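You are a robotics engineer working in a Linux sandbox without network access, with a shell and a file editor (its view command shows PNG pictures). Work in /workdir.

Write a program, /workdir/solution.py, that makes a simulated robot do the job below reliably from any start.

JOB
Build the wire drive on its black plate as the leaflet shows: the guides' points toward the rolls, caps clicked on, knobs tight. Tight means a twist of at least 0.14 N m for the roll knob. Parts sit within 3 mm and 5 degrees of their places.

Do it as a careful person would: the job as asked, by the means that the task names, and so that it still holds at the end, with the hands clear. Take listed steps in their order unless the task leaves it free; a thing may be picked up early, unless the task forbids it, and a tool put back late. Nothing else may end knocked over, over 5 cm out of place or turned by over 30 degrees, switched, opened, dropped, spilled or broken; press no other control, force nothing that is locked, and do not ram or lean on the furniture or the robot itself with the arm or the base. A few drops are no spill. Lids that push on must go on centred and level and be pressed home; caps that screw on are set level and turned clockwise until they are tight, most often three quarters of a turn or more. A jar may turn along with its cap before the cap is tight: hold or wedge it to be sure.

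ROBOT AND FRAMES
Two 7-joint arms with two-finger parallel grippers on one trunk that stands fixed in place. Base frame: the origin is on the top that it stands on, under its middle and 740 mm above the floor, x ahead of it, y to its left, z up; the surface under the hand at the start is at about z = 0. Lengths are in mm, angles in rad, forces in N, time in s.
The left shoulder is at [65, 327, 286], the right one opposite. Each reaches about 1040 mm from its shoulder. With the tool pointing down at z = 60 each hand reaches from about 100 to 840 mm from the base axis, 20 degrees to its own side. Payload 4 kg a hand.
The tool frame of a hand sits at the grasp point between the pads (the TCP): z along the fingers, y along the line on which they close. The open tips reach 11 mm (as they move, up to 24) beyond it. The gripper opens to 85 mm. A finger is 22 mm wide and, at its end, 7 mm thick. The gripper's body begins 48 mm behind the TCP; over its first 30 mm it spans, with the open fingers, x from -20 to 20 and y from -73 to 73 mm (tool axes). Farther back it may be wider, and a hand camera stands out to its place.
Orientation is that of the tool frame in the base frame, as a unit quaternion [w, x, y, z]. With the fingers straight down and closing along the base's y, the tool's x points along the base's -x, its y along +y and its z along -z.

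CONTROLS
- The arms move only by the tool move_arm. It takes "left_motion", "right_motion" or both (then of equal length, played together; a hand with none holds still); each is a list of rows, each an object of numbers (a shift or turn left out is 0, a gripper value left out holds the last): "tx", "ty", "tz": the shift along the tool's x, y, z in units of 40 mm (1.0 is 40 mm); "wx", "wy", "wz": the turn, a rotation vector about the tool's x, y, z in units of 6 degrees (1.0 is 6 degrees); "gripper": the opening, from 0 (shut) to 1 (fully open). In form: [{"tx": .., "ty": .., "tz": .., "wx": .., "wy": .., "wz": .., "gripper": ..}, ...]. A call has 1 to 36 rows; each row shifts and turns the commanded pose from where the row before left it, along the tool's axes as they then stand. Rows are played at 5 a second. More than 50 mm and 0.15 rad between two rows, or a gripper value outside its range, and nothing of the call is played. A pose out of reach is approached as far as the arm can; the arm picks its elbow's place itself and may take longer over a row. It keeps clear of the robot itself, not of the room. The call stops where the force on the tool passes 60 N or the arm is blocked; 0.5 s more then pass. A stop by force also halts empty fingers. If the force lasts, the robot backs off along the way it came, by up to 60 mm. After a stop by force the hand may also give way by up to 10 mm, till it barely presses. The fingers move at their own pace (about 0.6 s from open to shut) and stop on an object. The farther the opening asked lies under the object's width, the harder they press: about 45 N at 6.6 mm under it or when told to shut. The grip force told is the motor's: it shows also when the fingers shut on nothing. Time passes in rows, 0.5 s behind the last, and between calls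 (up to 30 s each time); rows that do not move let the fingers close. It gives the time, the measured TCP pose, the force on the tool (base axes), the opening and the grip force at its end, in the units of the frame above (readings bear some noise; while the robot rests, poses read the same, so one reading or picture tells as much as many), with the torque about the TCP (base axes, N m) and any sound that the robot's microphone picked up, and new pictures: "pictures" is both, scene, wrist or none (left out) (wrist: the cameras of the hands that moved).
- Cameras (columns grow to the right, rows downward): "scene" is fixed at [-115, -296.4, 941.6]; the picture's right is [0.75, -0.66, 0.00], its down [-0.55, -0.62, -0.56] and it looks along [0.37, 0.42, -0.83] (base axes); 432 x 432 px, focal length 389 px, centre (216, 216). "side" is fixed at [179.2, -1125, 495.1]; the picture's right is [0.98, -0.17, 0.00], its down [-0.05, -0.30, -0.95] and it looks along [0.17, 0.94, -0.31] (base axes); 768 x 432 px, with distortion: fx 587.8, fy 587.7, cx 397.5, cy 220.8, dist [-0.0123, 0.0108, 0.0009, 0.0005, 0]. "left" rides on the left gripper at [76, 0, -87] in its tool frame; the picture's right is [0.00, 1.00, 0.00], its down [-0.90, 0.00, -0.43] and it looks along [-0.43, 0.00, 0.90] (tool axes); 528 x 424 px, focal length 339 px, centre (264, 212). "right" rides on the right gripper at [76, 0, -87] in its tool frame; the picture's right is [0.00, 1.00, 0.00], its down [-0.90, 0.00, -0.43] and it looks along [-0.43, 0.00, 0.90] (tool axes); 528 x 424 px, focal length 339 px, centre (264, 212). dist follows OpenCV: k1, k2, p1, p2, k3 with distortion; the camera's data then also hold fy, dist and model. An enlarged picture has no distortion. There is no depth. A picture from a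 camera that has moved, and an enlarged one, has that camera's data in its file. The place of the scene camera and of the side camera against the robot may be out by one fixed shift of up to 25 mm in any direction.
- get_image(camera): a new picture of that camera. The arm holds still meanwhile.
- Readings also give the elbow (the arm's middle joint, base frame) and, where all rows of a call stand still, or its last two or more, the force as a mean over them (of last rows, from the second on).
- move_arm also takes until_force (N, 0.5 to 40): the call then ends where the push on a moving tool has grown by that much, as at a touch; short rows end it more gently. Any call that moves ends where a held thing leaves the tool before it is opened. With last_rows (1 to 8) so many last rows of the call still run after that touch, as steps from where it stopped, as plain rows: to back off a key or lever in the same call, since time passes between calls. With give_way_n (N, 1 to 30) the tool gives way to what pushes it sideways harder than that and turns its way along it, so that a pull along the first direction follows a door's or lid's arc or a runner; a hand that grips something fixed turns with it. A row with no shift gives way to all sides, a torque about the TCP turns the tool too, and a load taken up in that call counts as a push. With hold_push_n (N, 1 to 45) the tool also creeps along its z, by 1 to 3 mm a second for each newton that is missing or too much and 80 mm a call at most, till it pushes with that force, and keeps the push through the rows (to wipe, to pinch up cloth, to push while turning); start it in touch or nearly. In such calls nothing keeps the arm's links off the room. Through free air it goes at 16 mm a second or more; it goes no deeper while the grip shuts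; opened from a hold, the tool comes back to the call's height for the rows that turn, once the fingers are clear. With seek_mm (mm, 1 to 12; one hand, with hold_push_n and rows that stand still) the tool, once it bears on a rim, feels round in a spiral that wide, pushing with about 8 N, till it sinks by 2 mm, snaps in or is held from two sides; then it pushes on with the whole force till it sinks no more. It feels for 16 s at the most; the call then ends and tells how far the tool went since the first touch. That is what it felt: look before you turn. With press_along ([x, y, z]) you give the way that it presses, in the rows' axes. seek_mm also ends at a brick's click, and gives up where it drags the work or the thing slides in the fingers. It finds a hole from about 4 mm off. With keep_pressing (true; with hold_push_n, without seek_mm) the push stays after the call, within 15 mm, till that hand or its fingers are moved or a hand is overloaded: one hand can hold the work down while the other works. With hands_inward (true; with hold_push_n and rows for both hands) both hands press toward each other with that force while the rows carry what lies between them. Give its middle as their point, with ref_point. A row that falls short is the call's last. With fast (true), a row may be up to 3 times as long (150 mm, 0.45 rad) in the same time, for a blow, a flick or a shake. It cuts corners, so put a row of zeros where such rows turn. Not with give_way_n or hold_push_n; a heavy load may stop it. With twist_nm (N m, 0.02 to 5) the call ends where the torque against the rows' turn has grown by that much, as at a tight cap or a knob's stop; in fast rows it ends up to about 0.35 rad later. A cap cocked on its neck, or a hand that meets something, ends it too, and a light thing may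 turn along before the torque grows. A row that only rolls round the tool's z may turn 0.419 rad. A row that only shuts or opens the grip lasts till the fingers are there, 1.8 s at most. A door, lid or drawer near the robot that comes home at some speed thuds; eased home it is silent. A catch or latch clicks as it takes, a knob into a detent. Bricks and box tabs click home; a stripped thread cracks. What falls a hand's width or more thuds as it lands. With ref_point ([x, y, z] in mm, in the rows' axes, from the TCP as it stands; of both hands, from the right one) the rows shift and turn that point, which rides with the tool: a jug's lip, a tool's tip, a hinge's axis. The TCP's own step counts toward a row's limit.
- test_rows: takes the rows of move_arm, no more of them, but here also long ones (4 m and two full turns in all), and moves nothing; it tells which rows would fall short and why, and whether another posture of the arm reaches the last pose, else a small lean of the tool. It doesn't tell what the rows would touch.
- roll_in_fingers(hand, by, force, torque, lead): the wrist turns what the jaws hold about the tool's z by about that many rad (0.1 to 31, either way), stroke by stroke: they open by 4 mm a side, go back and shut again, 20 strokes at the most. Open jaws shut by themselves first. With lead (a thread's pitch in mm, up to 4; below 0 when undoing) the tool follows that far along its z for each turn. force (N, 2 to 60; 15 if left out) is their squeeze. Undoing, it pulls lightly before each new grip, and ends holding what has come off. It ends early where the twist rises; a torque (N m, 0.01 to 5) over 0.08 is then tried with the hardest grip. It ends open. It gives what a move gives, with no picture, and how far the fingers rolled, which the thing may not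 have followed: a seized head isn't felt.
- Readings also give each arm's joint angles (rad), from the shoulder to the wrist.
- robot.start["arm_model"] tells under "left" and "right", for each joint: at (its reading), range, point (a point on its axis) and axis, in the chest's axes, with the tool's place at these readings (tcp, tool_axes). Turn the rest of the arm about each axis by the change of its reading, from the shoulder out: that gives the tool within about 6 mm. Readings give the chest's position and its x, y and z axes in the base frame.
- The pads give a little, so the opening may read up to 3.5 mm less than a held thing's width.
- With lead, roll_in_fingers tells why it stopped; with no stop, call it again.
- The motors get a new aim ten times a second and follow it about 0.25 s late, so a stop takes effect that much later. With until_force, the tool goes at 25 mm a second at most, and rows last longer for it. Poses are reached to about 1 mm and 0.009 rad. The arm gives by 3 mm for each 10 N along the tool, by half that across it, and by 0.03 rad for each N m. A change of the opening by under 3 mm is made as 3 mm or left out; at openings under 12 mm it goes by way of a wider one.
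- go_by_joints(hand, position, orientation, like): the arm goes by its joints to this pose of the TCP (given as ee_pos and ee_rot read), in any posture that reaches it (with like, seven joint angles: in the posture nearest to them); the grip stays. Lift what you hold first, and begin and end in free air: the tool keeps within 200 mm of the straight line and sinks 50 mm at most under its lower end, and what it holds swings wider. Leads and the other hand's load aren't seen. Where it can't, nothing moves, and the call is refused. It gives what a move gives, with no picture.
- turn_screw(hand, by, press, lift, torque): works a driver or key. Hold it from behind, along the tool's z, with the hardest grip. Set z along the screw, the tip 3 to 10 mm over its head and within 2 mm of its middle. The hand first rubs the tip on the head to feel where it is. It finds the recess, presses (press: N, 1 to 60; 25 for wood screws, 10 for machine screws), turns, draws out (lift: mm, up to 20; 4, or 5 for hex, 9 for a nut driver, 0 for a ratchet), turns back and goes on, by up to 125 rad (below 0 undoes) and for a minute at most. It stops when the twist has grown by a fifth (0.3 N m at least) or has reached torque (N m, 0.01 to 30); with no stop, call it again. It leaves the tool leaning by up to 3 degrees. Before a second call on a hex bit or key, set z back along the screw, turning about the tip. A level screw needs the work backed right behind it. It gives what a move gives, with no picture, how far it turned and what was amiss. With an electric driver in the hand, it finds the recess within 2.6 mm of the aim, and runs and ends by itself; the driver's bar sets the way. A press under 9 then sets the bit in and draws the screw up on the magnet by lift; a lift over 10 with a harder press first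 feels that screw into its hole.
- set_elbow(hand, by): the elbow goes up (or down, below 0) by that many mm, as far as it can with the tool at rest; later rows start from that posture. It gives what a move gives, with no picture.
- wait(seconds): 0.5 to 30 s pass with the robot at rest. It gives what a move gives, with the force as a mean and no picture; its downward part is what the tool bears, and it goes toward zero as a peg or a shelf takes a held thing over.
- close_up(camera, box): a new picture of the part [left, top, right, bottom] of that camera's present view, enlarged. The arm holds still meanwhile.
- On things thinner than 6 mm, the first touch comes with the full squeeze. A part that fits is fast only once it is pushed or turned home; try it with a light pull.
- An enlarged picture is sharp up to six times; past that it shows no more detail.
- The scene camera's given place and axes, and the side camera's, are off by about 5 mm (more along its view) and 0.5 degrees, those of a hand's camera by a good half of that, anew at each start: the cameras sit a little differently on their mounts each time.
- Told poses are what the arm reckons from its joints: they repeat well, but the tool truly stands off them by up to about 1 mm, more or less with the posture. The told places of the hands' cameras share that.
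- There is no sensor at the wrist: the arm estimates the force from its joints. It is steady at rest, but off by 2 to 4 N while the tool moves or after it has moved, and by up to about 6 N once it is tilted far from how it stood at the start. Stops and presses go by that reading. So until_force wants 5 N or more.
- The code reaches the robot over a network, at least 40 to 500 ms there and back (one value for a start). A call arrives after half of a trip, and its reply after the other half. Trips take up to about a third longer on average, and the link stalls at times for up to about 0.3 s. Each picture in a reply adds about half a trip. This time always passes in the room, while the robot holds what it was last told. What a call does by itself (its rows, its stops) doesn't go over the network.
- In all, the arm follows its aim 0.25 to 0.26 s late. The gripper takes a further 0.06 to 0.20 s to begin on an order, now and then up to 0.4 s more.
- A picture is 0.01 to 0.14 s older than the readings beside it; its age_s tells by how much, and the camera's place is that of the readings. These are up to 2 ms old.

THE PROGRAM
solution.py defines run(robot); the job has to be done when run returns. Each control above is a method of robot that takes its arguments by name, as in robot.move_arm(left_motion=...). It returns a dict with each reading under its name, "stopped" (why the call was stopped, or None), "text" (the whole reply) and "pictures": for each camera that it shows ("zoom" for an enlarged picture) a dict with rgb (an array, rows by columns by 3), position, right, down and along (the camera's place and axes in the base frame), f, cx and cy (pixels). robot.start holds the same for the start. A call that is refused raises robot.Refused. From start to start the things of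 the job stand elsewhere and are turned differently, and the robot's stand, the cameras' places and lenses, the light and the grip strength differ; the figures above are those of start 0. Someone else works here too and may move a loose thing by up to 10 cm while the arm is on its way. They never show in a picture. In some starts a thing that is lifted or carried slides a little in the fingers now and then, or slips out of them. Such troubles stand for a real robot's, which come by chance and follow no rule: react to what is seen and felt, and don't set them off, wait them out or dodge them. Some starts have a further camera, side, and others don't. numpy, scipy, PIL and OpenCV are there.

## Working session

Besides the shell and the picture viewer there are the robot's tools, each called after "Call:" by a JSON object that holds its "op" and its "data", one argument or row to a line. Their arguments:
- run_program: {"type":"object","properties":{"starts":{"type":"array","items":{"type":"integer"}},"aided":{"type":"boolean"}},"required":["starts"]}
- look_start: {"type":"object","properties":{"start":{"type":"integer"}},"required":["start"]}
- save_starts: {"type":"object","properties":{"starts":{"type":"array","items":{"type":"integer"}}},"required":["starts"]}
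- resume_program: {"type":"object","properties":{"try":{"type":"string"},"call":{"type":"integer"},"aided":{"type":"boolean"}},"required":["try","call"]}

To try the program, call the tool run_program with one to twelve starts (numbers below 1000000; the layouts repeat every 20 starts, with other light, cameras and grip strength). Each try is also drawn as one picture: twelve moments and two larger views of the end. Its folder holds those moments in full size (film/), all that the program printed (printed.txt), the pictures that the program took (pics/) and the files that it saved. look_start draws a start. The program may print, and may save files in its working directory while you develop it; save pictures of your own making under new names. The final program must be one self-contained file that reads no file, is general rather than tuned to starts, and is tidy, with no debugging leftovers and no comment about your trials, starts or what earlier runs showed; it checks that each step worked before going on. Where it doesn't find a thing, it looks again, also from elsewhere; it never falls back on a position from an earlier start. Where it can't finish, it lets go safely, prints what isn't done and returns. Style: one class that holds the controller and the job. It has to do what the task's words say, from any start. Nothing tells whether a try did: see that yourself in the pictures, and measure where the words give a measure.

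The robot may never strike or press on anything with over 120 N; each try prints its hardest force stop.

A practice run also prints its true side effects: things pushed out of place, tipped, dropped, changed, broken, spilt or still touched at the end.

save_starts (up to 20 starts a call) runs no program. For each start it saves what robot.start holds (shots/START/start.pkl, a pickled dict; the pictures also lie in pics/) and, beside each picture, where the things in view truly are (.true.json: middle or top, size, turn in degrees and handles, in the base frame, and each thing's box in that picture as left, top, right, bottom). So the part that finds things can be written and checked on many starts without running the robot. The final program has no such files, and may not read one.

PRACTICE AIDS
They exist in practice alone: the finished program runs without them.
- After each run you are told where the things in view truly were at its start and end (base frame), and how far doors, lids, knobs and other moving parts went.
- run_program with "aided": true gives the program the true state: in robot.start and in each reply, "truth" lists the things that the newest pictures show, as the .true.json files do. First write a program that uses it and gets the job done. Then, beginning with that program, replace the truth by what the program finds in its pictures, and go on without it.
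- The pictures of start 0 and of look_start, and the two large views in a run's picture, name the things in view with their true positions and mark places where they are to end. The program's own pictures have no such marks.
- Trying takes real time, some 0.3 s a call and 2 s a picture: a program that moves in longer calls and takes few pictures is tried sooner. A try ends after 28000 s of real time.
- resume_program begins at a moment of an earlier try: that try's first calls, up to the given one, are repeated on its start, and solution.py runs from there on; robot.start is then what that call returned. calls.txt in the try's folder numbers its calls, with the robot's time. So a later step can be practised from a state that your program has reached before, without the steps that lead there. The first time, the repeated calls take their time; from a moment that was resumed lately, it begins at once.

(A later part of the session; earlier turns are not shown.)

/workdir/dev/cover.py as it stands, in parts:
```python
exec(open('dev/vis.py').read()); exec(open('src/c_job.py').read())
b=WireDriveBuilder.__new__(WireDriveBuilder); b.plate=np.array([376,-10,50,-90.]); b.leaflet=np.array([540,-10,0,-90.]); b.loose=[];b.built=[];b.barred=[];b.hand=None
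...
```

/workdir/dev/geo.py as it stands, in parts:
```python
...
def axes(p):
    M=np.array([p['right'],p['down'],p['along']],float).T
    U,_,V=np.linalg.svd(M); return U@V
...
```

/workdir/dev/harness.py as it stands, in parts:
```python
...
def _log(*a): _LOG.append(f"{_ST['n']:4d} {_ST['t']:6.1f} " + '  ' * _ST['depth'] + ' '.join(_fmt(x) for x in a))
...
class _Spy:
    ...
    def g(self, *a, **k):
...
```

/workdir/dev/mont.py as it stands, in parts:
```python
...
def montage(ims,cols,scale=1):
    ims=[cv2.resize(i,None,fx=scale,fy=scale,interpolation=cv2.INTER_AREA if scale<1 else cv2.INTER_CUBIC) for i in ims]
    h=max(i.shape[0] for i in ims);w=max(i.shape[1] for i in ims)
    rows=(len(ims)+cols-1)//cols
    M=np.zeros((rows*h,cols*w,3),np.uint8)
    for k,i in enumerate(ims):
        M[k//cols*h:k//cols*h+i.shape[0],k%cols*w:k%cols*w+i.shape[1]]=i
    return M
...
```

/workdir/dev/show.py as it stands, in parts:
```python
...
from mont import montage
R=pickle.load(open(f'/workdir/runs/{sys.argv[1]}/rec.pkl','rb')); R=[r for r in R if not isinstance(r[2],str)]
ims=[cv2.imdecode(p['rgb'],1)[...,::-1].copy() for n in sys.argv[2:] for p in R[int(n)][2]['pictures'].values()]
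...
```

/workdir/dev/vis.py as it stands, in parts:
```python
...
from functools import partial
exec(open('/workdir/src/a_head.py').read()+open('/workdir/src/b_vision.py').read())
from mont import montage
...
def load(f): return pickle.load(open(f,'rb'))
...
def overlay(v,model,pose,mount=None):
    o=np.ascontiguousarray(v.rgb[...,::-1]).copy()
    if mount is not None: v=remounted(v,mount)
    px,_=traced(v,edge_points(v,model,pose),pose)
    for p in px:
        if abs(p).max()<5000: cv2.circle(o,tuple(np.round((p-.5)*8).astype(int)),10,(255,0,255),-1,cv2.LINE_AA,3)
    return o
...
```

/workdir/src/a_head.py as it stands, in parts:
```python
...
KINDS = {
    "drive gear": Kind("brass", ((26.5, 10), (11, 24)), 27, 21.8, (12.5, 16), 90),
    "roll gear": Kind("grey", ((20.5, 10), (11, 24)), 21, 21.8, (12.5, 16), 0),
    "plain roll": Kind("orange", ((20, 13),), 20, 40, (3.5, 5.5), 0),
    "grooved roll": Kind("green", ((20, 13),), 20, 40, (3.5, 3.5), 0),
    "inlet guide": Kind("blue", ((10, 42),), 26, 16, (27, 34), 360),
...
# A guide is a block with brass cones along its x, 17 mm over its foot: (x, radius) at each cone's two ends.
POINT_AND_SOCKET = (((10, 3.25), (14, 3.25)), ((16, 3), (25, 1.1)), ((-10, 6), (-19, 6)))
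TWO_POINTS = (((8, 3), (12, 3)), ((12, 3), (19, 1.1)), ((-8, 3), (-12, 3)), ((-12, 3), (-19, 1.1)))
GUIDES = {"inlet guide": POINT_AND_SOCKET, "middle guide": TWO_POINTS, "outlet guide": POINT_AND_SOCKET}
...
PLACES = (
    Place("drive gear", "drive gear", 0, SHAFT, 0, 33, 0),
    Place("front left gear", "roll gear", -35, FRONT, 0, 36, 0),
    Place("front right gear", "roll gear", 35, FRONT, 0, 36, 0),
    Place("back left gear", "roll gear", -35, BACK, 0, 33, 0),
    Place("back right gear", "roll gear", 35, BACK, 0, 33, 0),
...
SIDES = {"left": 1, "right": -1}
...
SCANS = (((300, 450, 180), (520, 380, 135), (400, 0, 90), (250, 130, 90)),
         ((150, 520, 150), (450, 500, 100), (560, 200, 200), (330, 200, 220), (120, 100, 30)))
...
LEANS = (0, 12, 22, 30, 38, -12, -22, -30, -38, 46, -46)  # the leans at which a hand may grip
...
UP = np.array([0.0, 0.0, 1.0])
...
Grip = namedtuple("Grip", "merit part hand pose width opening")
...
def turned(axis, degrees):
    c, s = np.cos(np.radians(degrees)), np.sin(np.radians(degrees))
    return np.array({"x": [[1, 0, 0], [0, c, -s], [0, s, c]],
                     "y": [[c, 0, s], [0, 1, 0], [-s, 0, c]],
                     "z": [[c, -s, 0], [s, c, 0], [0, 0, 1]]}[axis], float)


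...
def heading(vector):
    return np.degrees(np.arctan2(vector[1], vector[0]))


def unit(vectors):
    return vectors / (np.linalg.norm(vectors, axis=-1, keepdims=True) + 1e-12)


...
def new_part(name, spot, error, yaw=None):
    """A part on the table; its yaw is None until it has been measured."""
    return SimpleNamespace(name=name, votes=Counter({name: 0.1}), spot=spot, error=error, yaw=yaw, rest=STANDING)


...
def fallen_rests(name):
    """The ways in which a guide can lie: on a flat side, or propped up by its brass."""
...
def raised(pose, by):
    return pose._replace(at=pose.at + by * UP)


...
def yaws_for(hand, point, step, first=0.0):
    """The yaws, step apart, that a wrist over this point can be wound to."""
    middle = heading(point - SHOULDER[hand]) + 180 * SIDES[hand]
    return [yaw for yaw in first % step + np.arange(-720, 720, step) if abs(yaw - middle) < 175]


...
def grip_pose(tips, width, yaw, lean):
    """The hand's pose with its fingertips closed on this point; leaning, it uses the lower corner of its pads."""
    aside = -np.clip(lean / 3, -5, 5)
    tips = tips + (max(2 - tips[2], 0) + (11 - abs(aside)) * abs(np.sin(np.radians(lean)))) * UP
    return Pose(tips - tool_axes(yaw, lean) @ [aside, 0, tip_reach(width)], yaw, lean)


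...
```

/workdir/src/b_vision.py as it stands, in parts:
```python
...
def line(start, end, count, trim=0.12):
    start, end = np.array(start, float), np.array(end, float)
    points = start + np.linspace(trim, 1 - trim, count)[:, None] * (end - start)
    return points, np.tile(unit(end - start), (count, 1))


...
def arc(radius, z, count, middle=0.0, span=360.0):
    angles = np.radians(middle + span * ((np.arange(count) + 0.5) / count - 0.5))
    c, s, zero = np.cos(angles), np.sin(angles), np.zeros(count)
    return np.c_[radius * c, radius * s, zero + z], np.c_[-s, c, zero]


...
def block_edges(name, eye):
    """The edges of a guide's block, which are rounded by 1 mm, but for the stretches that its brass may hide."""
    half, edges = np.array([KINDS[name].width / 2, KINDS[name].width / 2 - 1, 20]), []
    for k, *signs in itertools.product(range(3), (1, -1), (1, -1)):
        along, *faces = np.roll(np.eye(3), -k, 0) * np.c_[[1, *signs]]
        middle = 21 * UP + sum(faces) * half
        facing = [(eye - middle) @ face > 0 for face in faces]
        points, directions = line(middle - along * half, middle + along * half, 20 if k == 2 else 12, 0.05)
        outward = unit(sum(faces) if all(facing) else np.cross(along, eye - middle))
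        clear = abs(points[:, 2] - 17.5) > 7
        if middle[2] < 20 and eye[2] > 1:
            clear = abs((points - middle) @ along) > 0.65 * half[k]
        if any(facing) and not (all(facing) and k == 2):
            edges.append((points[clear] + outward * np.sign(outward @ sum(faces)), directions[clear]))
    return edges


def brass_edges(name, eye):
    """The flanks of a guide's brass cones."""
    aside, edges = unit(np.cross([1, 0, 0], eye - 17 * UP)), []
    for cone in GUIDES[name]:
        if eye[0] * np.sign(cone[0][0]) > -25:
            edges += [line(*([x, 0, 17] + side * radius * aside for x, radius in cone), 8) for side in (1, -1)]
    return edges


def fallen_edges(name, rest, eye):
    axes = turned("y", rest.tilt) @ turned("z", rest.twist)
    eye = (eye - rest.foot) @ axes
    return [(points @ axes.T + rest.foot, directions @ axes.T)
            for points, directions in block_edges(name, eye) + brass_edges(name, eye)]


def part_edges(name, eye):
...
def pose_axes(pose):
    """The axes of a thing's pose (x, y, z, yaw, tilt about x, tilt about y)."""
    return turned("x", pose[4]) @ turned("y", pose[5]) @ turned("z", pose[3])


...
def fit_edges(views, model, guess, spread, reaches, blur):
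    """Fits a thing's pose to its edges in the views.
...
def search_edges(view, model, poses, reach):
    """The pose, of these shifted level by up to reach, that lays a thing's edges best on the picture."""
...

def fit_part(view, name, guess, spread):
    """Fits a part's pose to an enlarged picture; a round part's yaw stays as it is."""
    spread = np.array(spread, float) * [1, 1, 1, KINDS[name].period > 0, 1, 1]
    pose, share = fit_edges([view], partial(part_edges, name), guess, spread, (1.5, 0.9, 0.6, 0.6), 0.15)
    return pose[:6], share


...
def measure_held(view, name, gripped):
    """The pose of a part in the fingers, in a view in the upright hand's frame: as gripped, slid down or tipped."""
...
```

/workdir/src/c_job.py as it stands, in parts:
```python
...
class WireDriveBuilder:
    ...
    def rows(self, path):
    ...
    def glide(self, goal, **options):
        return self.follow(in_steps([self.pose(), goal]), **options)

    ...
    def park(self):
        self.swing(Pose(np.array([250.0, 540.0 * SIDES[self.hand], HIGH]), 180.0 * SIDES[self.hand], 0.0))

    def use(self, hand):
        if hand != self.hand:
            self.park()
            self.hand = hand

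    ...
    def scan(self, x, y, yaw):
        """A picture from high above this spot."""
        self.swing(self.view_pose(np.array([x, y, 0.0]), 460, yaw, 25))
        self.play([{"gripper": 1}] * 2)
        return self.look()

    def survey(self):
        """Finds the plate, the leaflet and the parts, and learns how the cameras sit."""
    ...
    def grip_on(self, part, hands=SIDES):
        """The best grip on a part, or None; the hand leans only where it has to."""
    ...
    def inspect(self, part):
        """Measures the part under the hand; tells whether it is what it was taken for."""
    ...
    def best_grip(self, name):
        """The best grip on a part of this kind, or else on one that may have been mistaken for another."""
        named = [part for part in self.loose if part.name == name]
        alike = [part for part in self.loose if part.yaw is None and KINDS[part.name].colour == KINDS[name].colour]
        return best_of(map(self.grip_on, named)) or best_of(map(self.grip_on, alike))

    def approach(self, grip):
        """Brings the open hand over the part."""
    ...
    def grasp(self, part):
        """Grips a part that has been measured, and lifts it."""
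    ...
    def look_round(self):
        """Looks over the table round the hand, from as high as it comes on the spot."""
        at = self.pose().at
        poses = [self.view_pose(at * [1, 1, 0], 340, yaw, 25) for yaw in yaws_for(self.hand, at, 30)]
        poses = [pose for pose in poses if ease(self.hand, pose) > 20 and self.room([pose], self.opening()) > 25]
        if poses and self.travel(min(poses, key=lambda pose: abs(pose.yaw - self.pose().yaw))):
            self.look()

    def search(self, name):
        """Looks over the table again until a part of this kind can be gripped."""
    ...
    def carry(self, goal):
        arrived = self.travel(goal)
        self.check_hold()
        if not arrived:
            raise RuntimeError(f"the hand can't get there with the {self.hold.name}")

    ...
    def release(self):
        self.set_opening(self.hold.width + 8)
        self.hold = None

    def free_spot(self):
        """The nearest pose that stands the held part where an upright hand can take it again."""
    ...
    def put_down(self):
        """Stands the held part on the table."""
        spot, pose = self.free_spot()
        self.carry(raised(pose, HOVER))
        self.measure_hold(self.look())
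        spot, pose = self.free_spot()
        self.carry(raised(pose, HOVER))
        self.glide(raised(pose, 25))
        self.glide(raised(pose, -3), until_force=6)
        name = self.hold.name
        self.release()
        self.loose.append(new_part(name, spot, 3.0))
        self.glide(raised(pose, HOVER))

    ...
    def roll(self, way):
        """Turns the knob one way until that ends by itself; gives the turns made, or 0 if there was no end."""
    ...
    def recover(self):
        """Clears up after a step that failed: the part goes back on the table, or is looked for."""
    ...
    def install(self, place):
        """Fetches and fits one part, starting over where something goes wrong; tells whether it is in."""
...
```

```bash
cd /workdir; cat > dev/t1.py <<'E'
from vis import *
old={}; exec(open('/workdir/dev/src_before_020/a_head.py').read()+open('/workdir/dev/src_before_020/b_vision.py').read(),old)
ims=[];rows=[]
for fn in sorted(glob.glob('/workdir/data/fits_01[89]*')):
    for f in load(fn):
        if tuple(f['spread'][:3])==(1,.5,.3):
            v=SimpleNamespace(**f['views'][0]); g=np.array(f['guess'][:6])
            a,sa=old['measure_held'](v,f['name'],g); b,sb=measure_held(v,f['name'],g)
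            rows.append((f['name'],sa,sb,b[1],*(b-a)[:3]))
            if abs(b-a)[:3].max()>0.25 or sb<0.66:
                print(fn[-16:],f['n'],f['name'],a,round(sa,2),b,round(sb,2),'guess',g[:3])
                if len(ims)<18 and f['name'] in GUIDES: ims+=[overlay(v,partial(part_edges,f['name']),b)]
for n in KINDS:
    a=np.array([r[1:] for r in rows if r[0]==n]); print(n,len(a),'old',np.percentile(a[:,0],[0,10,50]),'new',np.percentile(a[:,1],[0,10,50]),'y',a[:,2].mean().round(2),a[:,2].std().round(2),'d',a[:,3:].std(0))
cv2.imwrite('/workdir/dev/m1.png',montage(ims,4,.7))
E
cd dev; python3 t1.py
```

```text
_018_start17.pkl 298 inlet guide [  0.71  -0.21 -51.06 270.     0.     0.03] 0.7 [  0.43  -0.37 -51.71 270.     0.     1.64] 0.94 guess [  0.38   0.   -51.1 ]
_018_start24.pkl 171 roll gear [  0.27   0.49 -36.39 195.     0.    -0.21] 0.76 [  0.34   0.75 -36.37 195.     0.    -0.21] 0.8 guess [  0.11   0.   -36.4 ]
_018_start24.pkl 280 inlet guide [ -1.71  -0.48 -51.04   0.     0.     2.83] 0.86 [ -1.89  -0.15 -50.84   0.     0.     2.9 ] 0.89 guess [ -0.17   0.   -51.2 ]
_018_start26.pkl 158 roll gear [ 13.91  -0.08 -36.32  30.     0.   -37.93] 0.84 [ 17.06  -0.24 -40.41  30.     0.   -38.03] 0.93 guess [ 14.3    0.   -36.27]
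_018_start29.pkl 277 inlet guide [ -1.31  -0.82 -50.85 360.     0.     2.72] 0.92 [ -1.33   0.5  -50.8  360.     0.     2.7 ] 0.91 guess [ -0.22   0.   -50.8 ]
_018_start34.pkl 389 cap [  1.34   0.5  -26.59 300.     0.    -3.18] 1.0 [  1.36   0.33 -27.56 300.     0.     0.23] 0.78 guess [ -0.1   0.  -27.7]
_018_start35.pkl 321 inlet guide [ -0.3   -0.08 -51.63 -90.     0.     0.25] 0.76 [  0.18  -0.42 -53.22 -90.     0.     0.94] 0.91 guess [  0.19   0.   -51.6 ]
_018_start35.pkl 386 outlet guide [  0.53   0.01 -55.08   0.     0.    -0.3 ] 0.92 [  0.53  -0.29 -55.08   0.     0.    -0.29] 0.81 guess [  0.49   0.   -50.3 ]
_019_start20.pkl 299 outlet guide [ -0.29  -0.07 -51.32 360.     0.     0.25] 0.84 [ -0.34   0.69 -51.31 360.     0.     0.26] 0.71 guess [ -0.29   0.   -51.3 ]
_019_start29.pkl 266 inlet guide [  0.73  -0.06 -50.86 360.     0.    -0.32] 0.7 [  0.72  -0.71 -50.85 360.     0.    -0.31] 0.79 guess [  0.13   0.   -50.9 ]
_019_start29.pkl 312 outlet guide [-27.17  -0.02 -40.01 450.     0.    53.11] 0.79 [-16.01  -0.77 -51.01 450.     0.    22.05] 1.0 guess [-15.84   0.   -50.98]
_019_start38.pkl 120 roll gear [  0.8    0.3  -36.86 195.     0.     0.12] 0.79 [  0.9    0.64 -36.84 195.     0.     0.11] 0.87 guess [  0.38   0.   -36.9 ]
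_019_start38.pkl 250 grooved roll [ -0.03   0.44 -25.17  60.     0.    -0.06] 0.83 [ -0.11   0.76 -25.17  60.     0.    -0.08] 0.99 guess [  0.14   0.   -25.1 ]
_019_start38.pkl 271 inlet guide [  0.71   0.21 -50.87 450.     0.    -0.19] 0.86 [  0.71   0.46 -50.88 450.     0.    -0.2 ] 0.94 guess [  0.    0.  -50.9]
_019_start45.pkl 267 inlet guide [ -0.4    0.16 -50.83 180.     0.     0.11] 0.73 [  0.09   0.19 -51.91 180.     0.     1.05] 0.97 guess [ -0.53   0.   -50.8 ]
_019_start47.pkl 342 outlet guide [  0.29  -0.03 -50.86 180.     0.    -0.56] 1.0 [  0.91  -0.06 -52.32 180.     0.     0.94] 1.0 guess [  0.27   0.   -51.2 ]
_019_start48.pkl 301 outlet guide [ 20.41   0.01 -49.79 360.     0.   -30.24] 0.87 [ 20.44   0.31 -49.79 360.     0.   -30.26] 0.83 guess [ 20.12   0.   -49.86]
_019_start49.pkl 254 inlet guide [ -2.04   0.6  -50.78 360.     0.     3.05] 0.89 [ -2.08  -0.59 -50.76 360.     0.     3.08] 0.97 guess [ -0.46   0.   -50.9 ]
_019_start49.pkl 300 outlet guide [-17.3    0.5  -53.78 450.     0.    22.56] 1.0 [-17.02   0.51 -54.06 450.     0.    22.42] 1.0 guess [-16.17   0.   -51.18]
_019_start50.pkl 261 inlet guide [ -0.75   0.58 -52.1  360.     0.     1.63] 0.97 [ -2.53   0.58 -51.03 360.     0.     3.01] 0.94 guess [ -0.97   0.   -51.2 ]
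_019_start50.pkl 280 middle guide [ 10.18   0.22 -52.76 270.     0.   -11.99] 0.92 [ 10.2    0.59 -52.76 270.     0.   -11.98] 0.88 guess [ 10.06   0.   -52.76]
_019_start50.pkl 296 middle guide [ -0.42   0.91 -50.49 270.     0.     0.02] 1.0 [  0.03   0.91 -51.05 270.     0.    -0.02] 1.0 guess [ -0.44   0.   -51.1 ]
_019_start50.pkl 316 outlet guide [  0.65   0.74 -51.71 360.     0.     0.14] 0.92 [  0.41   0.75 -51.02 360.     0.    -0.33] 0.83 guess [  0.63   0.   -51.  ]
_019_start51.pkl 288 inlet guide [ -2.36   0.18 -51.09 360.     0.     2.76] 0.92 [ -2.29  -0.6  -51.13 360.     0.     2.71] 0.94 guess [ -0.68   0.   -51.  ]
drive gear 26 old [0.86 0.92 0.98] new [0.86 0.92 0.98] y 0.1 0.5 d [0.01 0.02 0.  ]
roll gear 107 old [0.7  0.77 0.84] new [0.7  0.77 0.84] y 0.01 0.38 d [0.3  0.09 0.39]
plain roll 52 old [0.86 0.91 0.96] new [0.88 0.92 0.97] y 0.04 0.36 d [0.02 0.07 0.01]
grooved roll 50 old [0.83 0.9  0.96] new [0.83 0.91 0.97] y 0.04 0.33 d [0.02 0.07 0.01]
inlet guide 27 old [0.7  0.7  0.92] new [0.71 0.76 0.94] y -0.05 0.37 d [0.37 0.41 0.44]
middle guide 26 old [0.73 0.83 0.96] new [0.74 0.79 0.94] y 0.02 0.32 d [0.09 0.09 0.11]
outlet guide 26 old [0.71 0.81 0.92] new [0.71 0.76 0.92] y 0.13 0.37 d [2.15 0.23 2.13]
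cap 72 old [0.72 0.97 1.  ] new [0.75 0.97 1.  ] y 0.13 0.34 d [0.01 0.04 0.11]
knob 46 old [0.75 0.85 0.94] new [0.72 0.85 0.93] y 0.06 0.33 d [0.01 0.04 0.01]
```

View /workdir/dev/m1.png

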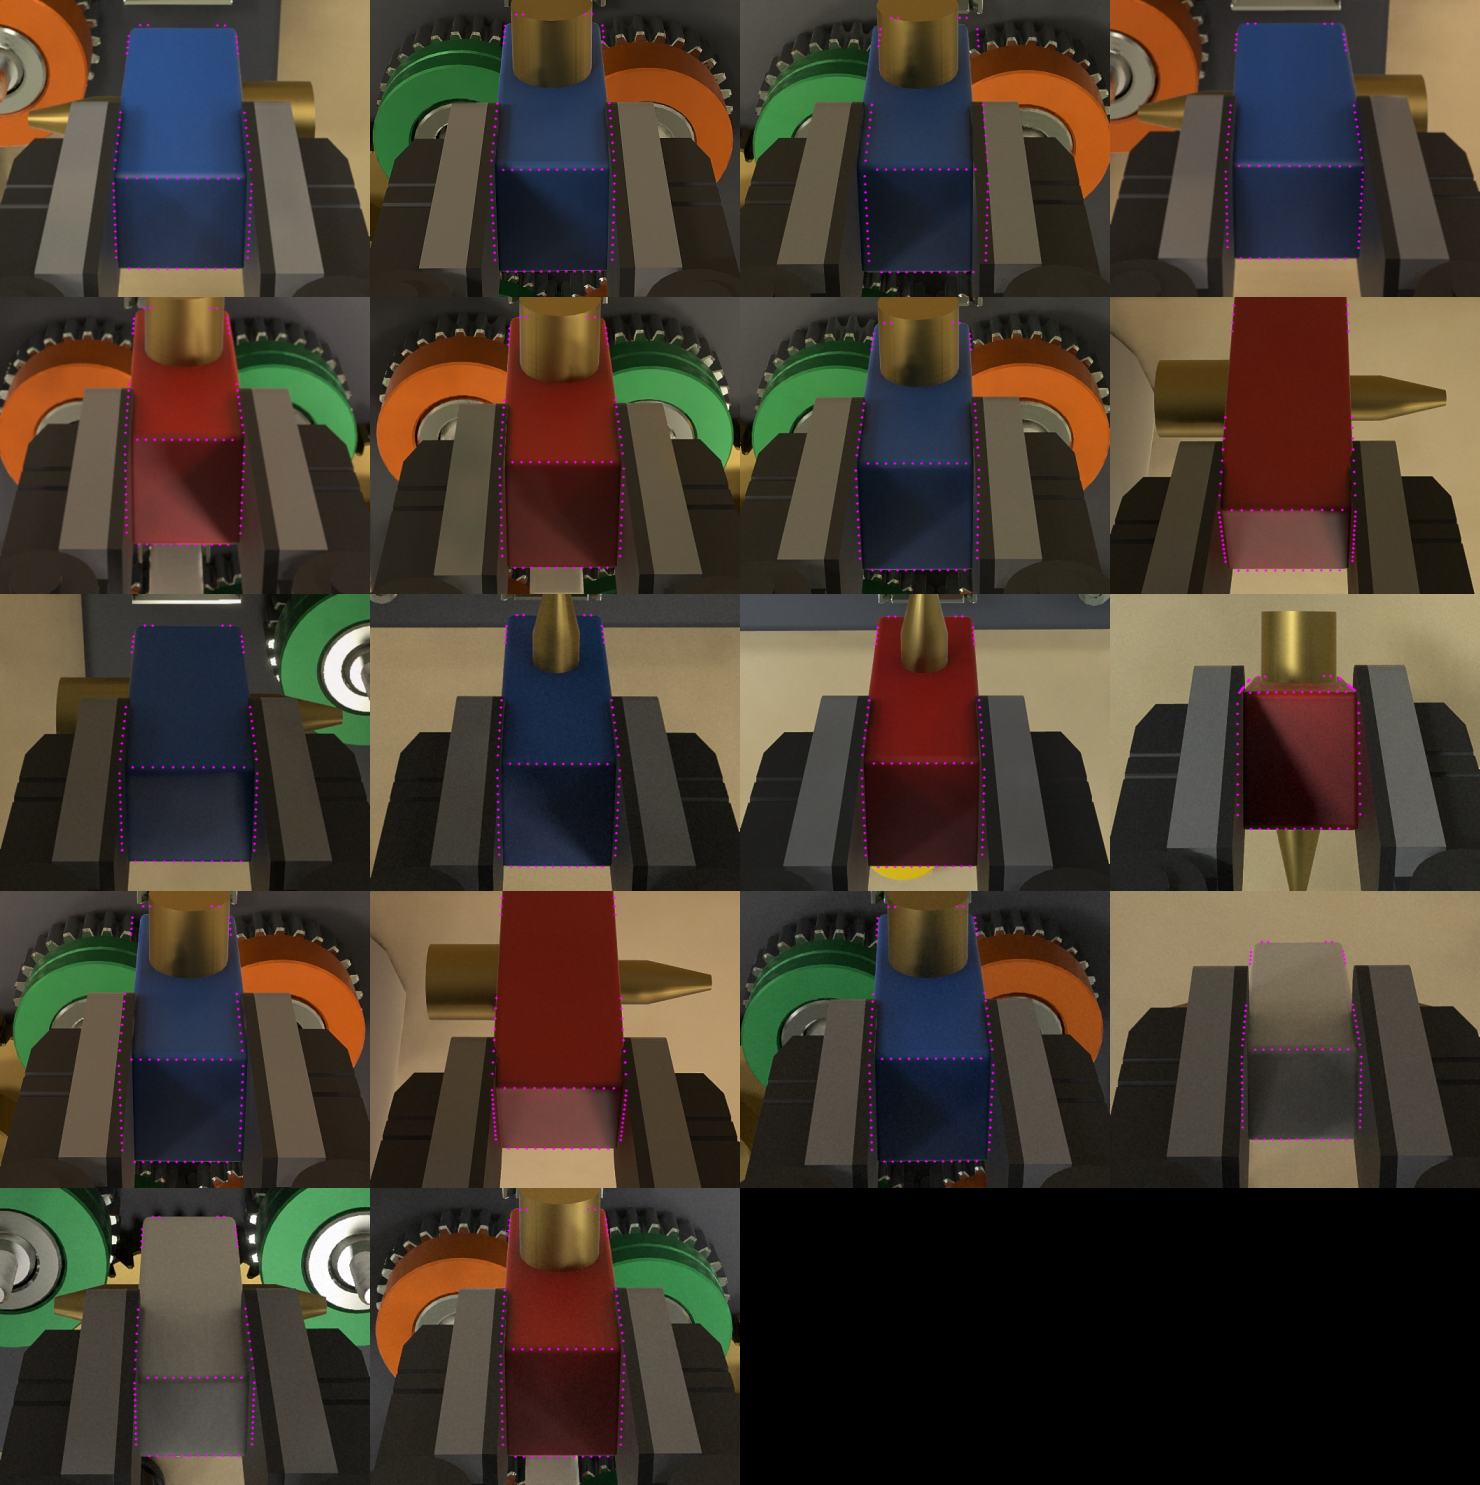

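```bash
cd /workdir; python3 - <<'E'
def sub(path, old, new):
    s=open(path).read(); assert s.count(old)==1, old
    open(path,'w').write(s.replace(old,new))
A,B,C='src/a_head.py','src/b_vision.py','src/c_job.py'
sub(A,"(((10, 3.25), (14, 3.25)), ((16, 3), (25, 1.1)), ((-10, 6), (-19, 6)))","(((9, 3.25), (14, 3.25)), ((16, 3), (25, 1.1)), ((-9, 6), (-19, 6)))")
sub(A,"(((8, 3), (12, 3)), ((12, 3), (19, 1.1)), ((-8, 3), (-12, 3)),","(((7, 3), (12, 3)), ((12, 3), (19, 1.1)), ((-7, 3), (-12, 3)),")
sub(B,"clear = abs((points - middle) @ along) > 0.65 * half[k]","clear = (abs((points - middle) @ along) > 0.65 * half[k]) & (middle[0] >= 0)")
sub(B,'''    """The flanks of a guide's brass cones."""
    aside, edges = unit(np.cross([1, 0, 0], eye - 17 * UP)), []
    for cone in GUIDES[name]:
        if eye[0] * np.sign(cone[0][0]) > -25:
            edges += [line(*([x, 0, 17] + side * radius * aside for x, radius in cone), 8) for side in (1, -1)]
    return edges
''','''    """The flanks of a guide's brass cones, and the rim where one leaves the block."""
    aside, edges = unit(np.cross([1, 0, 0], eye - 17 * UP)), []
    for cone in GUIDES[name]:
        start, root = cone[0]
        if eye[0] * np.sign(start) > -25:
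            edges += [line(*([x, 0, 17] + side * radius * aside for x, radius in cone), 8) for side in (1, -1)]
        if eye[0] * np.sign(start) > 25 and abs(start) < 10:
            points, directions = arc(root, start, 10, heading((eye - 17 * UP)[1:]), 120)
            edges.append((np.roll(points, 1, 1) + 17 * UP, np.roll(directions, 1, 1)))
    return edges


def whole_edges(name, eye):
    """A part's edges together with those of a guide's brass."""
    return part_edges(name, eye) + (brass_edges(name, eye) if name in GUIDES else [])
''')
sub(B,'''    eye = (eye - rest.foot) @ axes
    return [(points @ axes.T + rest.foot, directions @ axes.T)
            for points, directions in block_edges(name, eye) + brass_edges(name, eye)]
''','''    edges = whole_edges(name, (eye - rest.foot) @ axes)
    return [(points @ axes.T + rest.foot, directions @ axes.T) for points, directions in edges]
''')
s=open(B).read()
i,j=s.index("def fit_part"),len(s)
s=s[:i]+'''def fit_part(view, model, guess, spread):
    """Fits a part's pose to an enlarged picture."""
    pose, share = fit_edges([view], model, guess, spread, (1.5, 0.9, 0.6, 0.6), 0.15)
    return pose[:6], share


def measure_standing(view, name, spot):
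    """The pose of a part that stands near this spot, and the share of its edges that show."""
    model, period = partial(part_edges, name), KINDS[name].period
    poses = [np.r_[spot, yaw, 0, 0] for yaw in range(0, min(period, 180) + 1, 6)]
    pose, share = fit_part(view, model, search_edges(view, model, poses, (7.2, 7.2)), [2, 2, 0.5, 5 * (period > 0)])
    if period == 360:
        pose = search_edges(view, partial(brass_edges, name), [pose, pose + [0, 0, 0, 180, 0, 0]], (0, 0))
    return pose, share


def measure_fallen(view, name, spot):
    """The pose of a guide that lies near this spot, the share of its edges that show, and how it rests."""
    poses, options = [np.r_[spot, yaw, 0, 0] for yaw in range(0, 360, 6)], []
    for rest in fallen_rests(name):
        model = partial(fallen_edges, name, rest)
        options.append((*fit_part(view, model, search_edges(view, model, poses, (9, 9)), [2, 2, 0.5, 5]), rest))
    return max(options, key=lambda option: option[1])


def measure_held(view, name, gripped):
    """The pose of a part in the fingers, in a view in the upright hand's frame: as gripped, slid down or tipped."""
    model, twist, up = partial(whole_edges, name), 4 * (name == "drive gear"), pose_axes(gripped)[:, 2]
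    pose, share = fit_part(view, model, gripped, [1, 1, 0.3, twist, 0, 0.3])
    lower = [gripped - np.r_[drop * up, 0, 0, 0] for drop in np.arange(1.5, 15, 0.75)]
    slid, slid_share = fit_part(view, model, search_edges(view, model, lower, (0, 0.6)), [0.15, 0.5, 2, twist, 0, 1])
    stayed = abs(pose[0] - gripped[0]) < 1.2 and share > slid_share - 0.15
    if not stayed and share < slid_share + 0.15:
        pose, share = slid, slid_share
    if share < 0.7:
        pivot = (KINDS[name].tips[0] + 5) * up
        askew = [gripped + np.r_[pivot - turned("y", tilt) @ pivot, 0, 0, tilt] for tilt in range(-36, 37, 3)]
        tipped = fit_part(view, model, search_edges(view, model, askew, (6, 0.6)), [1, 0.5, 1.5, twist, 0, 3])
        if tipped[1] > max(share + 0.15, 0.75):
            return tipped
    return pose, share


def measure_on_place(view, name, foot, yaw, heights):
    """The pose of a part that sits at one of these heights over a spot, and the share of its edges that show."""
    model, twist, tilt = partial(part_edges, name), 3 * (KINDS[name].period > 0), 5 * (len(heights) > 1)
    guess = search_edges(view, model, [np.r_[foot + height * UP, yaw, 0, 0] for height in heights], (1.8, 1.8))
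    return fit_part(view, model, guess, [1, 1, 0.7, twist, tilt, tilt])
'''
open(B,'w').write(s)
E
cat > dev/t1.py <<'E'
from vis import *
old={}; exec(open('/workdir/dev/src_before_020/a_head.py').read()+open('/workdir/dev/src_before_020/b_vision.py').read(),old)
ims=[];rows=[]
for fn in sorted(glob.glob('/workdir/data/fits_01[89]*')):
    calls=[r for r in load(fn.replace('data/fits_','runs/').replace('.pkl','/rec.pkl')) if not isinstance(r[2],str)]
    res=[]
    for f in load(fn):
        if tuple(f['spread'][:3])==(1,.5,.3):
            v=SimpleNamespace(**f['views'][0]); g=np.array(f['guess'][:6]); hand=calls[f['n']][1]['camera']
            b,sb=measure_held(v,f['name'],g)
            a,sa=old['measure_held'](v,f['name'],g) if f['name'] in GUIDES else (b,sb)
            res.append((f['name'],hand,a-g,sa,b-g,sb,v,b,f['n']))
    for name,hand,da,sa,db,sb,v,b,n in res:
        if name in GUIDES:
            ref=np.median([r[4] for r in res if r[1]==hand and r[0] not in GUIDES] or [np.zeros(6)],0)
            rows.append((sa,sb,*(da-ref)[[0,1,2,5]],*(db-ref)[[0,1,2,5]]))
            if abs(db-ref)[:3].max()>0.6 or sb<0.7:
                print(fn[-16:],n,name,(da-ref)[[0,1,2,5]],round(sa,2),(db-ref)[[0,1,2,5]],round(sb,2))
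                if len(ims)<16: ims+=[overlay(v,partial(whole_edges,name),b)]
a=np.array(rows); print(np.percentile(a[:,:2],[0,10,50],axis=0)); print('rms',np.sqrt((a[:,2:]**2).mean(0))); print('med',np.median(abs(a[:,2:]),0))
cv2.imwrite('/workdir/dev/m1.png',montage(ims,4,.7))
E
cd dev; python3 t1.py
```

```text
_018_start21.pkl 271 inlet guide [-0.13  0.23 -0.03 -0.05] 0.82 [ 1.09 -0.02 -1.76  0.29] 0.94
_018_start35.pkl 330 inlet guide [ 0.3   0.05 -3.08  0.37] 1.0 [ 0.28  0.06 -3.77  0.79] 1.0
_018_start35.pkl 386 outlet guide [ 0.34  0.02 -4.78  0.21] 0.92 [ 0.33  0.09 -4.93  0.17] 1.0
_019_start20.pkl 254 inlet guide [-0.25 -0.06 -1.07  0.79] 1.0 [-0.26 -0.08 -1.16  0.78] 1.0
_019_start29.pkl 312 outlet guide [-11.5    0.73  10.97  31.07] 0.79 [-0.78 -0.02  0.03  0.02] 0.86
_019_start38.pkl 313 outlet guide [  8.23  -0.11 -10.68   0.03] 0.88 [-2.24 -0.47 -1.92  5.75] 0.95
_019_start38.pkl 329 outlet guide [-0.49 -0.32 -0.02 -0.03] 0.84 [-0.61 -0.11  0.02 -0.  ] 0.98
_019_start45.pkl 287 middle guide [-0.54  0.13 -0.02  0.01] 0.97 [-0.75  0.19  0.01  0.02] 0.93
_019_start49.pkl 277 middle guide [ 0.01  0.13 -2.75 -0.06] 1.0 [ 0.01  0.15 -2.82  0.01] 0.98
_019_start49.pkl 300 outlet guide [-0.93  0.04 -2.58  0.4 ] 1.0 [-0.96  0.04 -2.76  0.6 ] 1.0
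_019_start52.pkl 307 outlet guide [ 0.06 -0.05 -5.91  0.5 ] 0.89 [ 0.06 -0.02 -5.9   0.42] 0.97
_019_start53.pkl 262 inlet guide [ 0.23 -0.11 -2.94  0.08] 0.7 [ 0.21 -0.14 -2.9  -0.01] 0.82
[[0.7  0.71]
 [0.75 0.81]
 [0.92 0.93]]
rms [1.67 0.22 2.05 3.59 0.43 0.14 1.16 0.67]
med [0.19 0.11 0.03 0.04 0.25 0.1  0.03 0.03]
```

View /workdir/dev/m1.png

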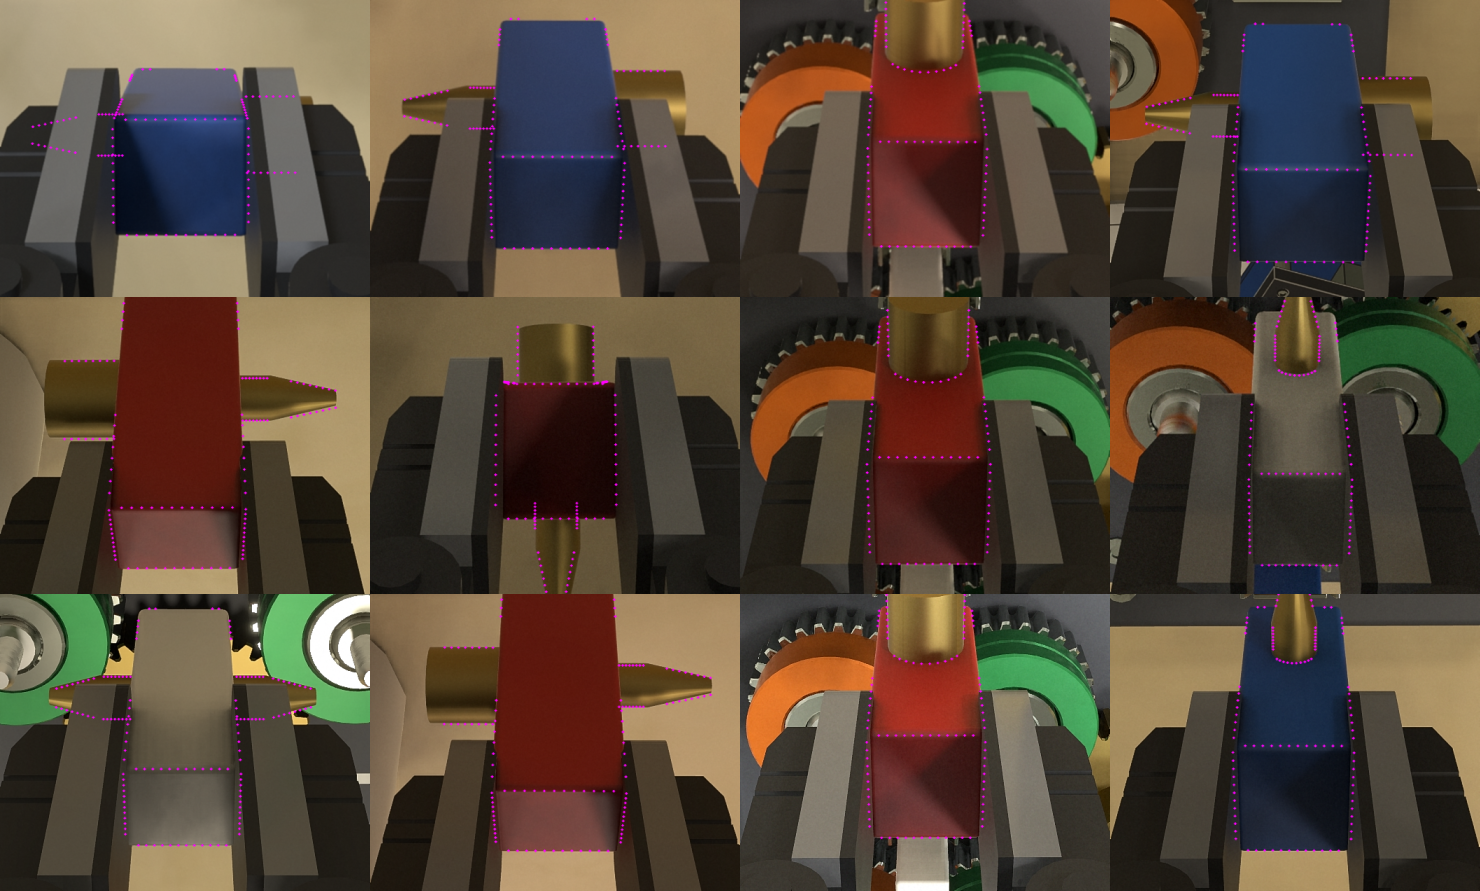

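```bash
cd /workdir; python3 - <<'E'
def sub(path, old, new):
    s=open(path).read(); assert s.count(old)==1, old
    open(path,'w').write(s.replace(old,new))
A,B,C='src/a_head.py','src/b_vision.py','src/c_job.py'
sub(C,"self.glide(raised(pose, -3), until_force=6)","self.glide(raised(pose, -14), until_force=6)")
E
cat > dev/x_topple.py <<'E'
def _topple(b):
    b.survey()
    rng = np.random.default_rng(int(b.plate[0] * 100))
    for k, name in enumerate(GUIDES):
        try:
            mode = rng.choice(['A', 'B', 'drop'])
            grip = b.best_grip(name) or b.search(name)
            b.approach(grip)
            if not b.inspect(grip.part): continue
            part = grip.part
            b.barred = [Grip(0, part, b.hand, grip_pose(part.spot + 27 * UP, 16, yaw, lean), 0, 0) for lean in LEANS
                        for yaw in yaws_for(b.hand, part.spot, 180, part.yaw + (0 if mode == 'A' else 90))] if mode != 'drop' else []
            if b.grip_on(part, [b.hand]) is None: b.barred = []
            b.grasp(part); b.barred = []
            tilt = rng.choice([-1, 1]) * (rng.uniform(15, 45) if mode == 'drop' else 36)
            b.hold = b.hold._replace(lean=b.hold.lean + tilt)
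            spot, pose = b.free_spot()
            _log('SABOTAGE', name, mode, tilt, spot)
            b.carry(raised(pose, 90))
            if mode != 'drop':
                b.glide(raised(pose, 25)); b.glide(raised(pose, -3), until_force=6)
            b.release(); b.glide(raised(pose, 100))
            b.loose.append(new_part('cap', spot, 50))
            b.look_round()
        except RuntimeError as e:
            _log('sabotage failed', e); b.recover()
    b.loose = [p for p in b.loose if p.name not in GUIDES and p.error != 50]
    for hand, side in SIDES.items():
        b.use(hand)
        for x, y, yaw in SCANS[0]: b.scan(x, side * y, side * yaw)
    for place in PLACES[9:12]:
        print(place.name, b.install(place))
    b.park()
_MAIN = '_topple(b)'
E
dev/build.sh dev/x_topple.py
```

```text
1490 solution.py
```

Call:
{"op": "run_program", "data": {
  "starts": [0,1,2,3],
  "aided": true
}}

```text
start 0: the program ran to its end; ended at 3101 s after 1363 calls; force stops 0; side effects: none; picture: runs/020_start0/film.png
truly, at the start (base frame, mm): drive gear middle [203.0, 44.0, 12.0], turned 70.0 degrees; roll gear middle [382.0, 409.0, 12.0], turned -43.0 degrees; grooved feed roll middle [422.0, -119.0, 7.0], turned 32.0 degrees; roll gear middle [280.0, 545.0, 12.0], turned 132.0 degrees; grooved feed roll middle [114.0, -76.0, 7.0], turned -138.0 degrees; roll gear middle [153.0, 138.0, 12.0], turned 49.0 degrees; plain feed roll middle [552.0, -204.0, 7.0], turned 137.0 degrees; roll gear middle [456.0, 219.0, 12.0], turned 84.0 degrees; plain feed roll middle [139.0, -216.0, 7.0], turned 78.0 degrees; inlet wire guide middle [276.0, 319.0, 21.0], turned 89.0 degrees; middle wire guide middle [555.0, 386.0, 21.0], turned 71.0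 degrees; outlet wire guide middle [229.0, 142.0, 21.0], turned -172.0 degrees; roll knob middle [290.0, -129.0, 14.0], turned -48.0 degrees; roll knob middle [410.0, -314.0, 14.0], turned 60.0 degrees; axle cap middle [353.0, -86.0, 8.0], turned -173.0 degrees; axle cap middle [189.0, -41.0, 8.0], turned -24.0 degrees
truly, at the end (base frame, mm): drive gear middle [203.0, 44.0, 12.0], turned 70.0 degrees; roll gear middle [382.0, 409.0, 12.0], turned -43.0 degrees; grooved feed roll middle [422.0, -119.0, 7.0], turned 32.0 degrees; roll gear middle [280.0, 545.0, 12.0], turned 132.0 degrees; grooved feed roll middle [114.0, -76.0, 7.0], turned -138.0 degrees; roll gear middle [153.0, 138.0, 12.0], turned 49.0 degrees; plain feed roll middle [552.0, -204.0, 7.0], turned 137.0 degrees; roll gear middle [456.0, 219.0, 12.0], turned 84.0 degrees; plain feed roll middle [139.0, -216.0, 7.0], turned 78.0 degrees; inlet wire guide middle [394.0, 163.0, 71.0], turned -90.0 degrees; middle wire guide middle [528.0, 394.0, 6.0], turned 151.0 degrees; outlet wire guide middle [394.0, 17.0, 71.0], turned 90.0 degrees; roll knob middle [290.0, -129.0, 14.0], turned -48.0 degrees; roll knob middle [410.0, -314.0, 14.0], turned 60.0 degrees; axle cap middle [353.0, -86.0, 8.0], turned -173.0 degrees; axle cap middle [189.0, -41.0, 8.0], turned -24.0 degrees
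inlet guide True
Starting over with the middle guide: the middle guide isn't where it was seen.
Starting over with the middle guide: the middle guide isn't where it was seen.
Starting over with the middle guide: the middle guide isn't where it was seen.
Starting over with the middle guide: the middle guide isn't where it was seen.
Starting over with the middle guide: the middle guide isn't where it was seen.
Starting over with the middle guide: the middle guide isn't where it was seen.
Starting over with the middle guide: the middle guide isn't where it was seen.
Starting over with the middle guide: the middle guide isn't where it was seen.
Starting over with the middle guide: the middle guide isn't where it was seen.
Starting over with the middle guide: the middle guide isn't where it was seen.
middle guide False
outlet guide True
calls 1363 t 3100.8 cpu 198 troubles [" the middle guide isn't where it was seen", " the middle guide isn't where it was seen", " the middle guide isn't where it was seen", " the middle guide isn't where it was seen", " the middle guide isn't where it was seen", " the middle guide isn't where it was seen", " the middle guide isn't where it was seen", " the middle guide isn't where it was seen"]

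start 1: the program ran to its end; ended at 711 s after 328 calls; force stops 0; side effects: none; picture: runs/020_start1/film.png
truly, at the start (base frame, mm): drive gear middle [375.0, 172.0, 12.0], turned -26.0 degrees; roll gear middle [156.0, 290.0, 12.0], turned 38.0 degrees; grooved feed roll middle [198.0, -281.0, 7.0], turned -40.0 degrees; roll gear middle [577.0, 263.0, 12.0], turned -74.0 degrees; grooved feed roll middle [460.0, -233.0, 7.0], turned -88.0 degrees; roll gear middle [468.0, 144.0, 12.0], turned -50.0 degrees; plain feed roll middle [510.0, -411.0, 7.0], turned -88.0 degrees; roll gear middle [165.0, -40.0, 12.0], turned -22.0 degrees; plain feed roll middle [394.0, -241.0, 7.0], turned -178.0 degrees; inlet wire guide middle [220.0, 402.0, 21.0], turned 166.0 degrees; middle wire guide middle [376.0, 397.0, 21.0], turned 77.0 degrees; outlet wire guide middle [267.0, 315.0, 21.0], turned 142.0 degrees; roll knob middle [264.0, 112.0, 14.0], turned 26.0 degrees; roll knob middle [461.0, 71.0, 14.0], turned 100.0 degrees; axle cap middle [303.0, -244.0, 8.0], turned -55.0 degrees; axle cap middle [301.0, -189.0, 8.0], turned -151.0 degrees
truly, at the end (base frame, mm): drive gear middle [375.0, 172.0, 12.0], turned -26.0 degrees; roll gear middle [156.0, 290.0, 12.0], turned 38.0 degrees; grooved feed roll middle [198.0, -281.0, 7.0], turned -40.0 degrees; roll gear middle [577.0, 263.0, 12.0], turned -74.0 degrees; grooved feed roll middle [460.0, -233.0, 7.0], turned -88.0 degrees; roll gear middle [468.0, 144.0, 12.0], turned -50.0 degrees; plain feed roll middle [510.0, -411.0, 7.0], turned -88.0 degrees; roll gear middle [165.0, -40.0, 12.0], turned -22.0 degrees; plain feed roll middle [394.0, -241.0, 7.0], turned -178.0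 degrees; inlet wire guide middle [394.0, 63.0, 71.0], turned -90.0 degrees; middle wire guide middle [378.0, 416.0, 18.0], turned 93.0 degrees; outlet wire guide middle [394.0, -83.0, 71.0], turned 90.0 degrees; roll knob middle [264.0, 103.0, 14.0], turned 38.0 degrees; roll knob middle [461.0, 71.0, 14.0], turned 100.0 degrees; axle cap middle [303.0, -244.0, 8.0], turned -55.0 degrees; axle cap middle [301.0, -189.0, 8.0], turned -151.0 degrees
inlet guide True
No middle guide is to be seen within reach.
middle guide False
outlet guide True
calls 328 t 710.8 cpu 37 troubles []

start 2: the program ran to its end; ended at 732 s after 382 calls; force stops 0; side effects: none; picture: runs/020_start2/film.png
truly, at the start (base frame, mm): drive gear middle [502.0, 17.0, 12.0], turned -125.0 degrees; roll gear middle [166.0, -52.0, 12.0], turned 129.0 degrees; grooved feed roll middle [284.0, -251.0, 7.0], turned -17.0 degrees; roll gear middle [360.0, 258.0, 12.0], turned 102.0 degrees; grooved feed roll middle [204.0, -322.0, 7.0], turned 21.0 degrees; roll gear middle [330.0, 162.0, 12.0], turned -95.0 degrees; plain feed roll middle [514.0, -134.0, 7.0], turned -179.0 degrees; roll gear middle [510.0, 110.0, 12.0], turned 133.0 degrees; plain feed roll middle [515.0, -389.0, 7.0], turned -53.0 degrees; inlet wire guide middle [562.0, 312.0, 21.0], turned -78.0 degrees; middle wire guide middle [430.0, 93.0, 21.0], turned -171.0 degrees; outlet wire guide middle [282.0, -13.0, 21.0], turned -154.0 degrees; roll knob middle [253.0, -74.0, 14.0], turned -142.0 degrees; roll knob middle [268.0, -318.0, 14.0], turned 89.0 degrees; axle cap middle [220.0, -174.0, 8.0], turned -23.0 degrees; axle cap middle [249.0, -388.0, 8.0], turned 108.0 degrees
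truly, at the end (base frame, mm): drive gear middle [502.0, 17.0, 12.0], turned -125.0 degrees; roll gear middle [166.0, -52.0, 12.0], turned 129.0 degrees; grooved feed roll middle [284.0, -251.0, 7.0], turned -17.0 degrees; roll gear middle [360.0, 258.0, 12.0], turned 102.0 degrees; grooved feed roll middle [204.0, -322.0, 7.0], turned 21.0 degrees; roll gear middle [330.0, 162.0, 12.0], turned -95.0 degrees; plain feed roll middle [514.0, -134.0, 7.0], turned -179.0 degrees; roll gear middle [510.0, 110.0, 12.0], turned 133.0 degrees; plain feed roll middle [515.0, -389.0, 7.0], turned -53.0 degrees; inlet wire guide middle [394.0, -37.0, 71.0], turned -90.0 degrees; middle wire guide middle [283.0, 21.0, 6.0], turned -67.0 degrees; outlet wire guide middle [394.0, -183.0, 71.0], turned 90.0 degrees; roll knob middle [253.0, -74.0, 14.0], turned -142.0 degrees; roll knob middle [268.0, -318.0, 14.0], turned 89.0 degrees; axle cap middle [220.0, -174.0, 8.0], turned -23.0 degrees; axle cap middle [249.0, -388.0, 8.0], turned 108.0 degrees
inlet guide True
No middle guide is to be seen within reach.
middle guide False
outlet guide True
calls 382 t 732.1 cpu 41 troubles []

start 3: the program ran to its end; ended at 948 s after 454 calls; force stops 0; side effects: none; picture: runs/020_start3/film.png
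truly, at the start (base frame, mm): drive gear middle [282.0, 385.0, 12.0], turned -28.0 degrees; roll gear middle [127.0, 84.0, 12.0], turned -65.0 degrees; grooved feed roll middle [187.0, -85.0, 7.0], turned 138.0 degrees; roll gear middle [282.0, 293.0, 12.0], turned 175.0 degrees; grooved feed roll middle [305.0, -238.0, 7.0], turned -121.0 degrees; roll gear middle [400.0, 398.0, 12.0], turned 40.0 degrees; plain feed roll middle [396.0, -207.0, 7.0], turned 164.0 degrees; roll gear middle [289.0, 528.0, 12.0], turned 120.0 degrees; plain feed roll middle [292.0, -72.0, 7.0], turned -167.0 degrees; inlet wire guide middle [168.0, 235.0, 21.0], turned -52.0 degrees; middle wire guide middle [472.0, 511.0, 21.0], turned 92.0 degrees; outlet wire guide middle [571.0, 435.0, 21.0], turned -35.0 degrees; roll knob middle [545.0, -245.0, 14.0], turned -124.0 degrees; roll knob middle [141.0, -160.0, 14.0], turned 86.0 degrees; axle cap middle [399.0, -43.0, 8.0], turned 24.0 degrees; axle cap middle [302.0, -172.0, 8.0], turned 129.0 degrees
truly, at the end (base frame, mm): drive gear middle [282.0, 385.0, 12.0], turned -28.0 degrees; roll gear middle [127.0, 84.0, 12.0], turned -65.0 degrees; grooved feed roll middle [187.0, -85.0, 7.0], turned 138.0 degrees; roll gear middle [282.0, 293.0, 12.0], turned 175.0 degrees; grooved feed roll middle [305.0, -238.0, 7.0], turned -121.0 degrees; roll gear middle [400.0, 398.0, 12.0], turned 40.0 degrees; plain feed roll middle [396.0, -207.0, 7.0], turned 164.0 degrees; roll gear middle [289.0, 528.0, 12.0], turned 120.0 degrees; plain feed roll middle [292.0, -72.0, 7.0], turned -167.0 degrees; inlet wire guide middle [235.0, 107.0, 8.0], turned 19.0 degrees; middle wire guide middle [493.0, 447.0, 6.0], turned 173.0 degrees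; outlet wire guide middle [344.0, 17.0, 71.0], turned 90.0 degrees; roll knob middle [545.0, -245.0, 14.0], turned -124.0 degrees; roll knob middle [141.0, -160.0, 14.0], turned 86.0 degrees; axle cap middle [399.0, -43.0, 8.0], turned 24.0 degrees; axle cap middle [302.0, -172.0, 8.0], turned 129.0 degrees
Starting over with the inlet guide: the inlet guide isn't where it was seen.
Starting over with the inlet guide: the right hand has no room round the inlet guide.
No inlet guide is to be seen within reach.
inlet guide False
No middle guide is to be seen within reach.
middle guide False
outlet guide True
calls 454 t 948.3 cpu 49 troubles [" the inlet guide isn't where it was seen", ' the right hand has no room round the inlet guide']
```

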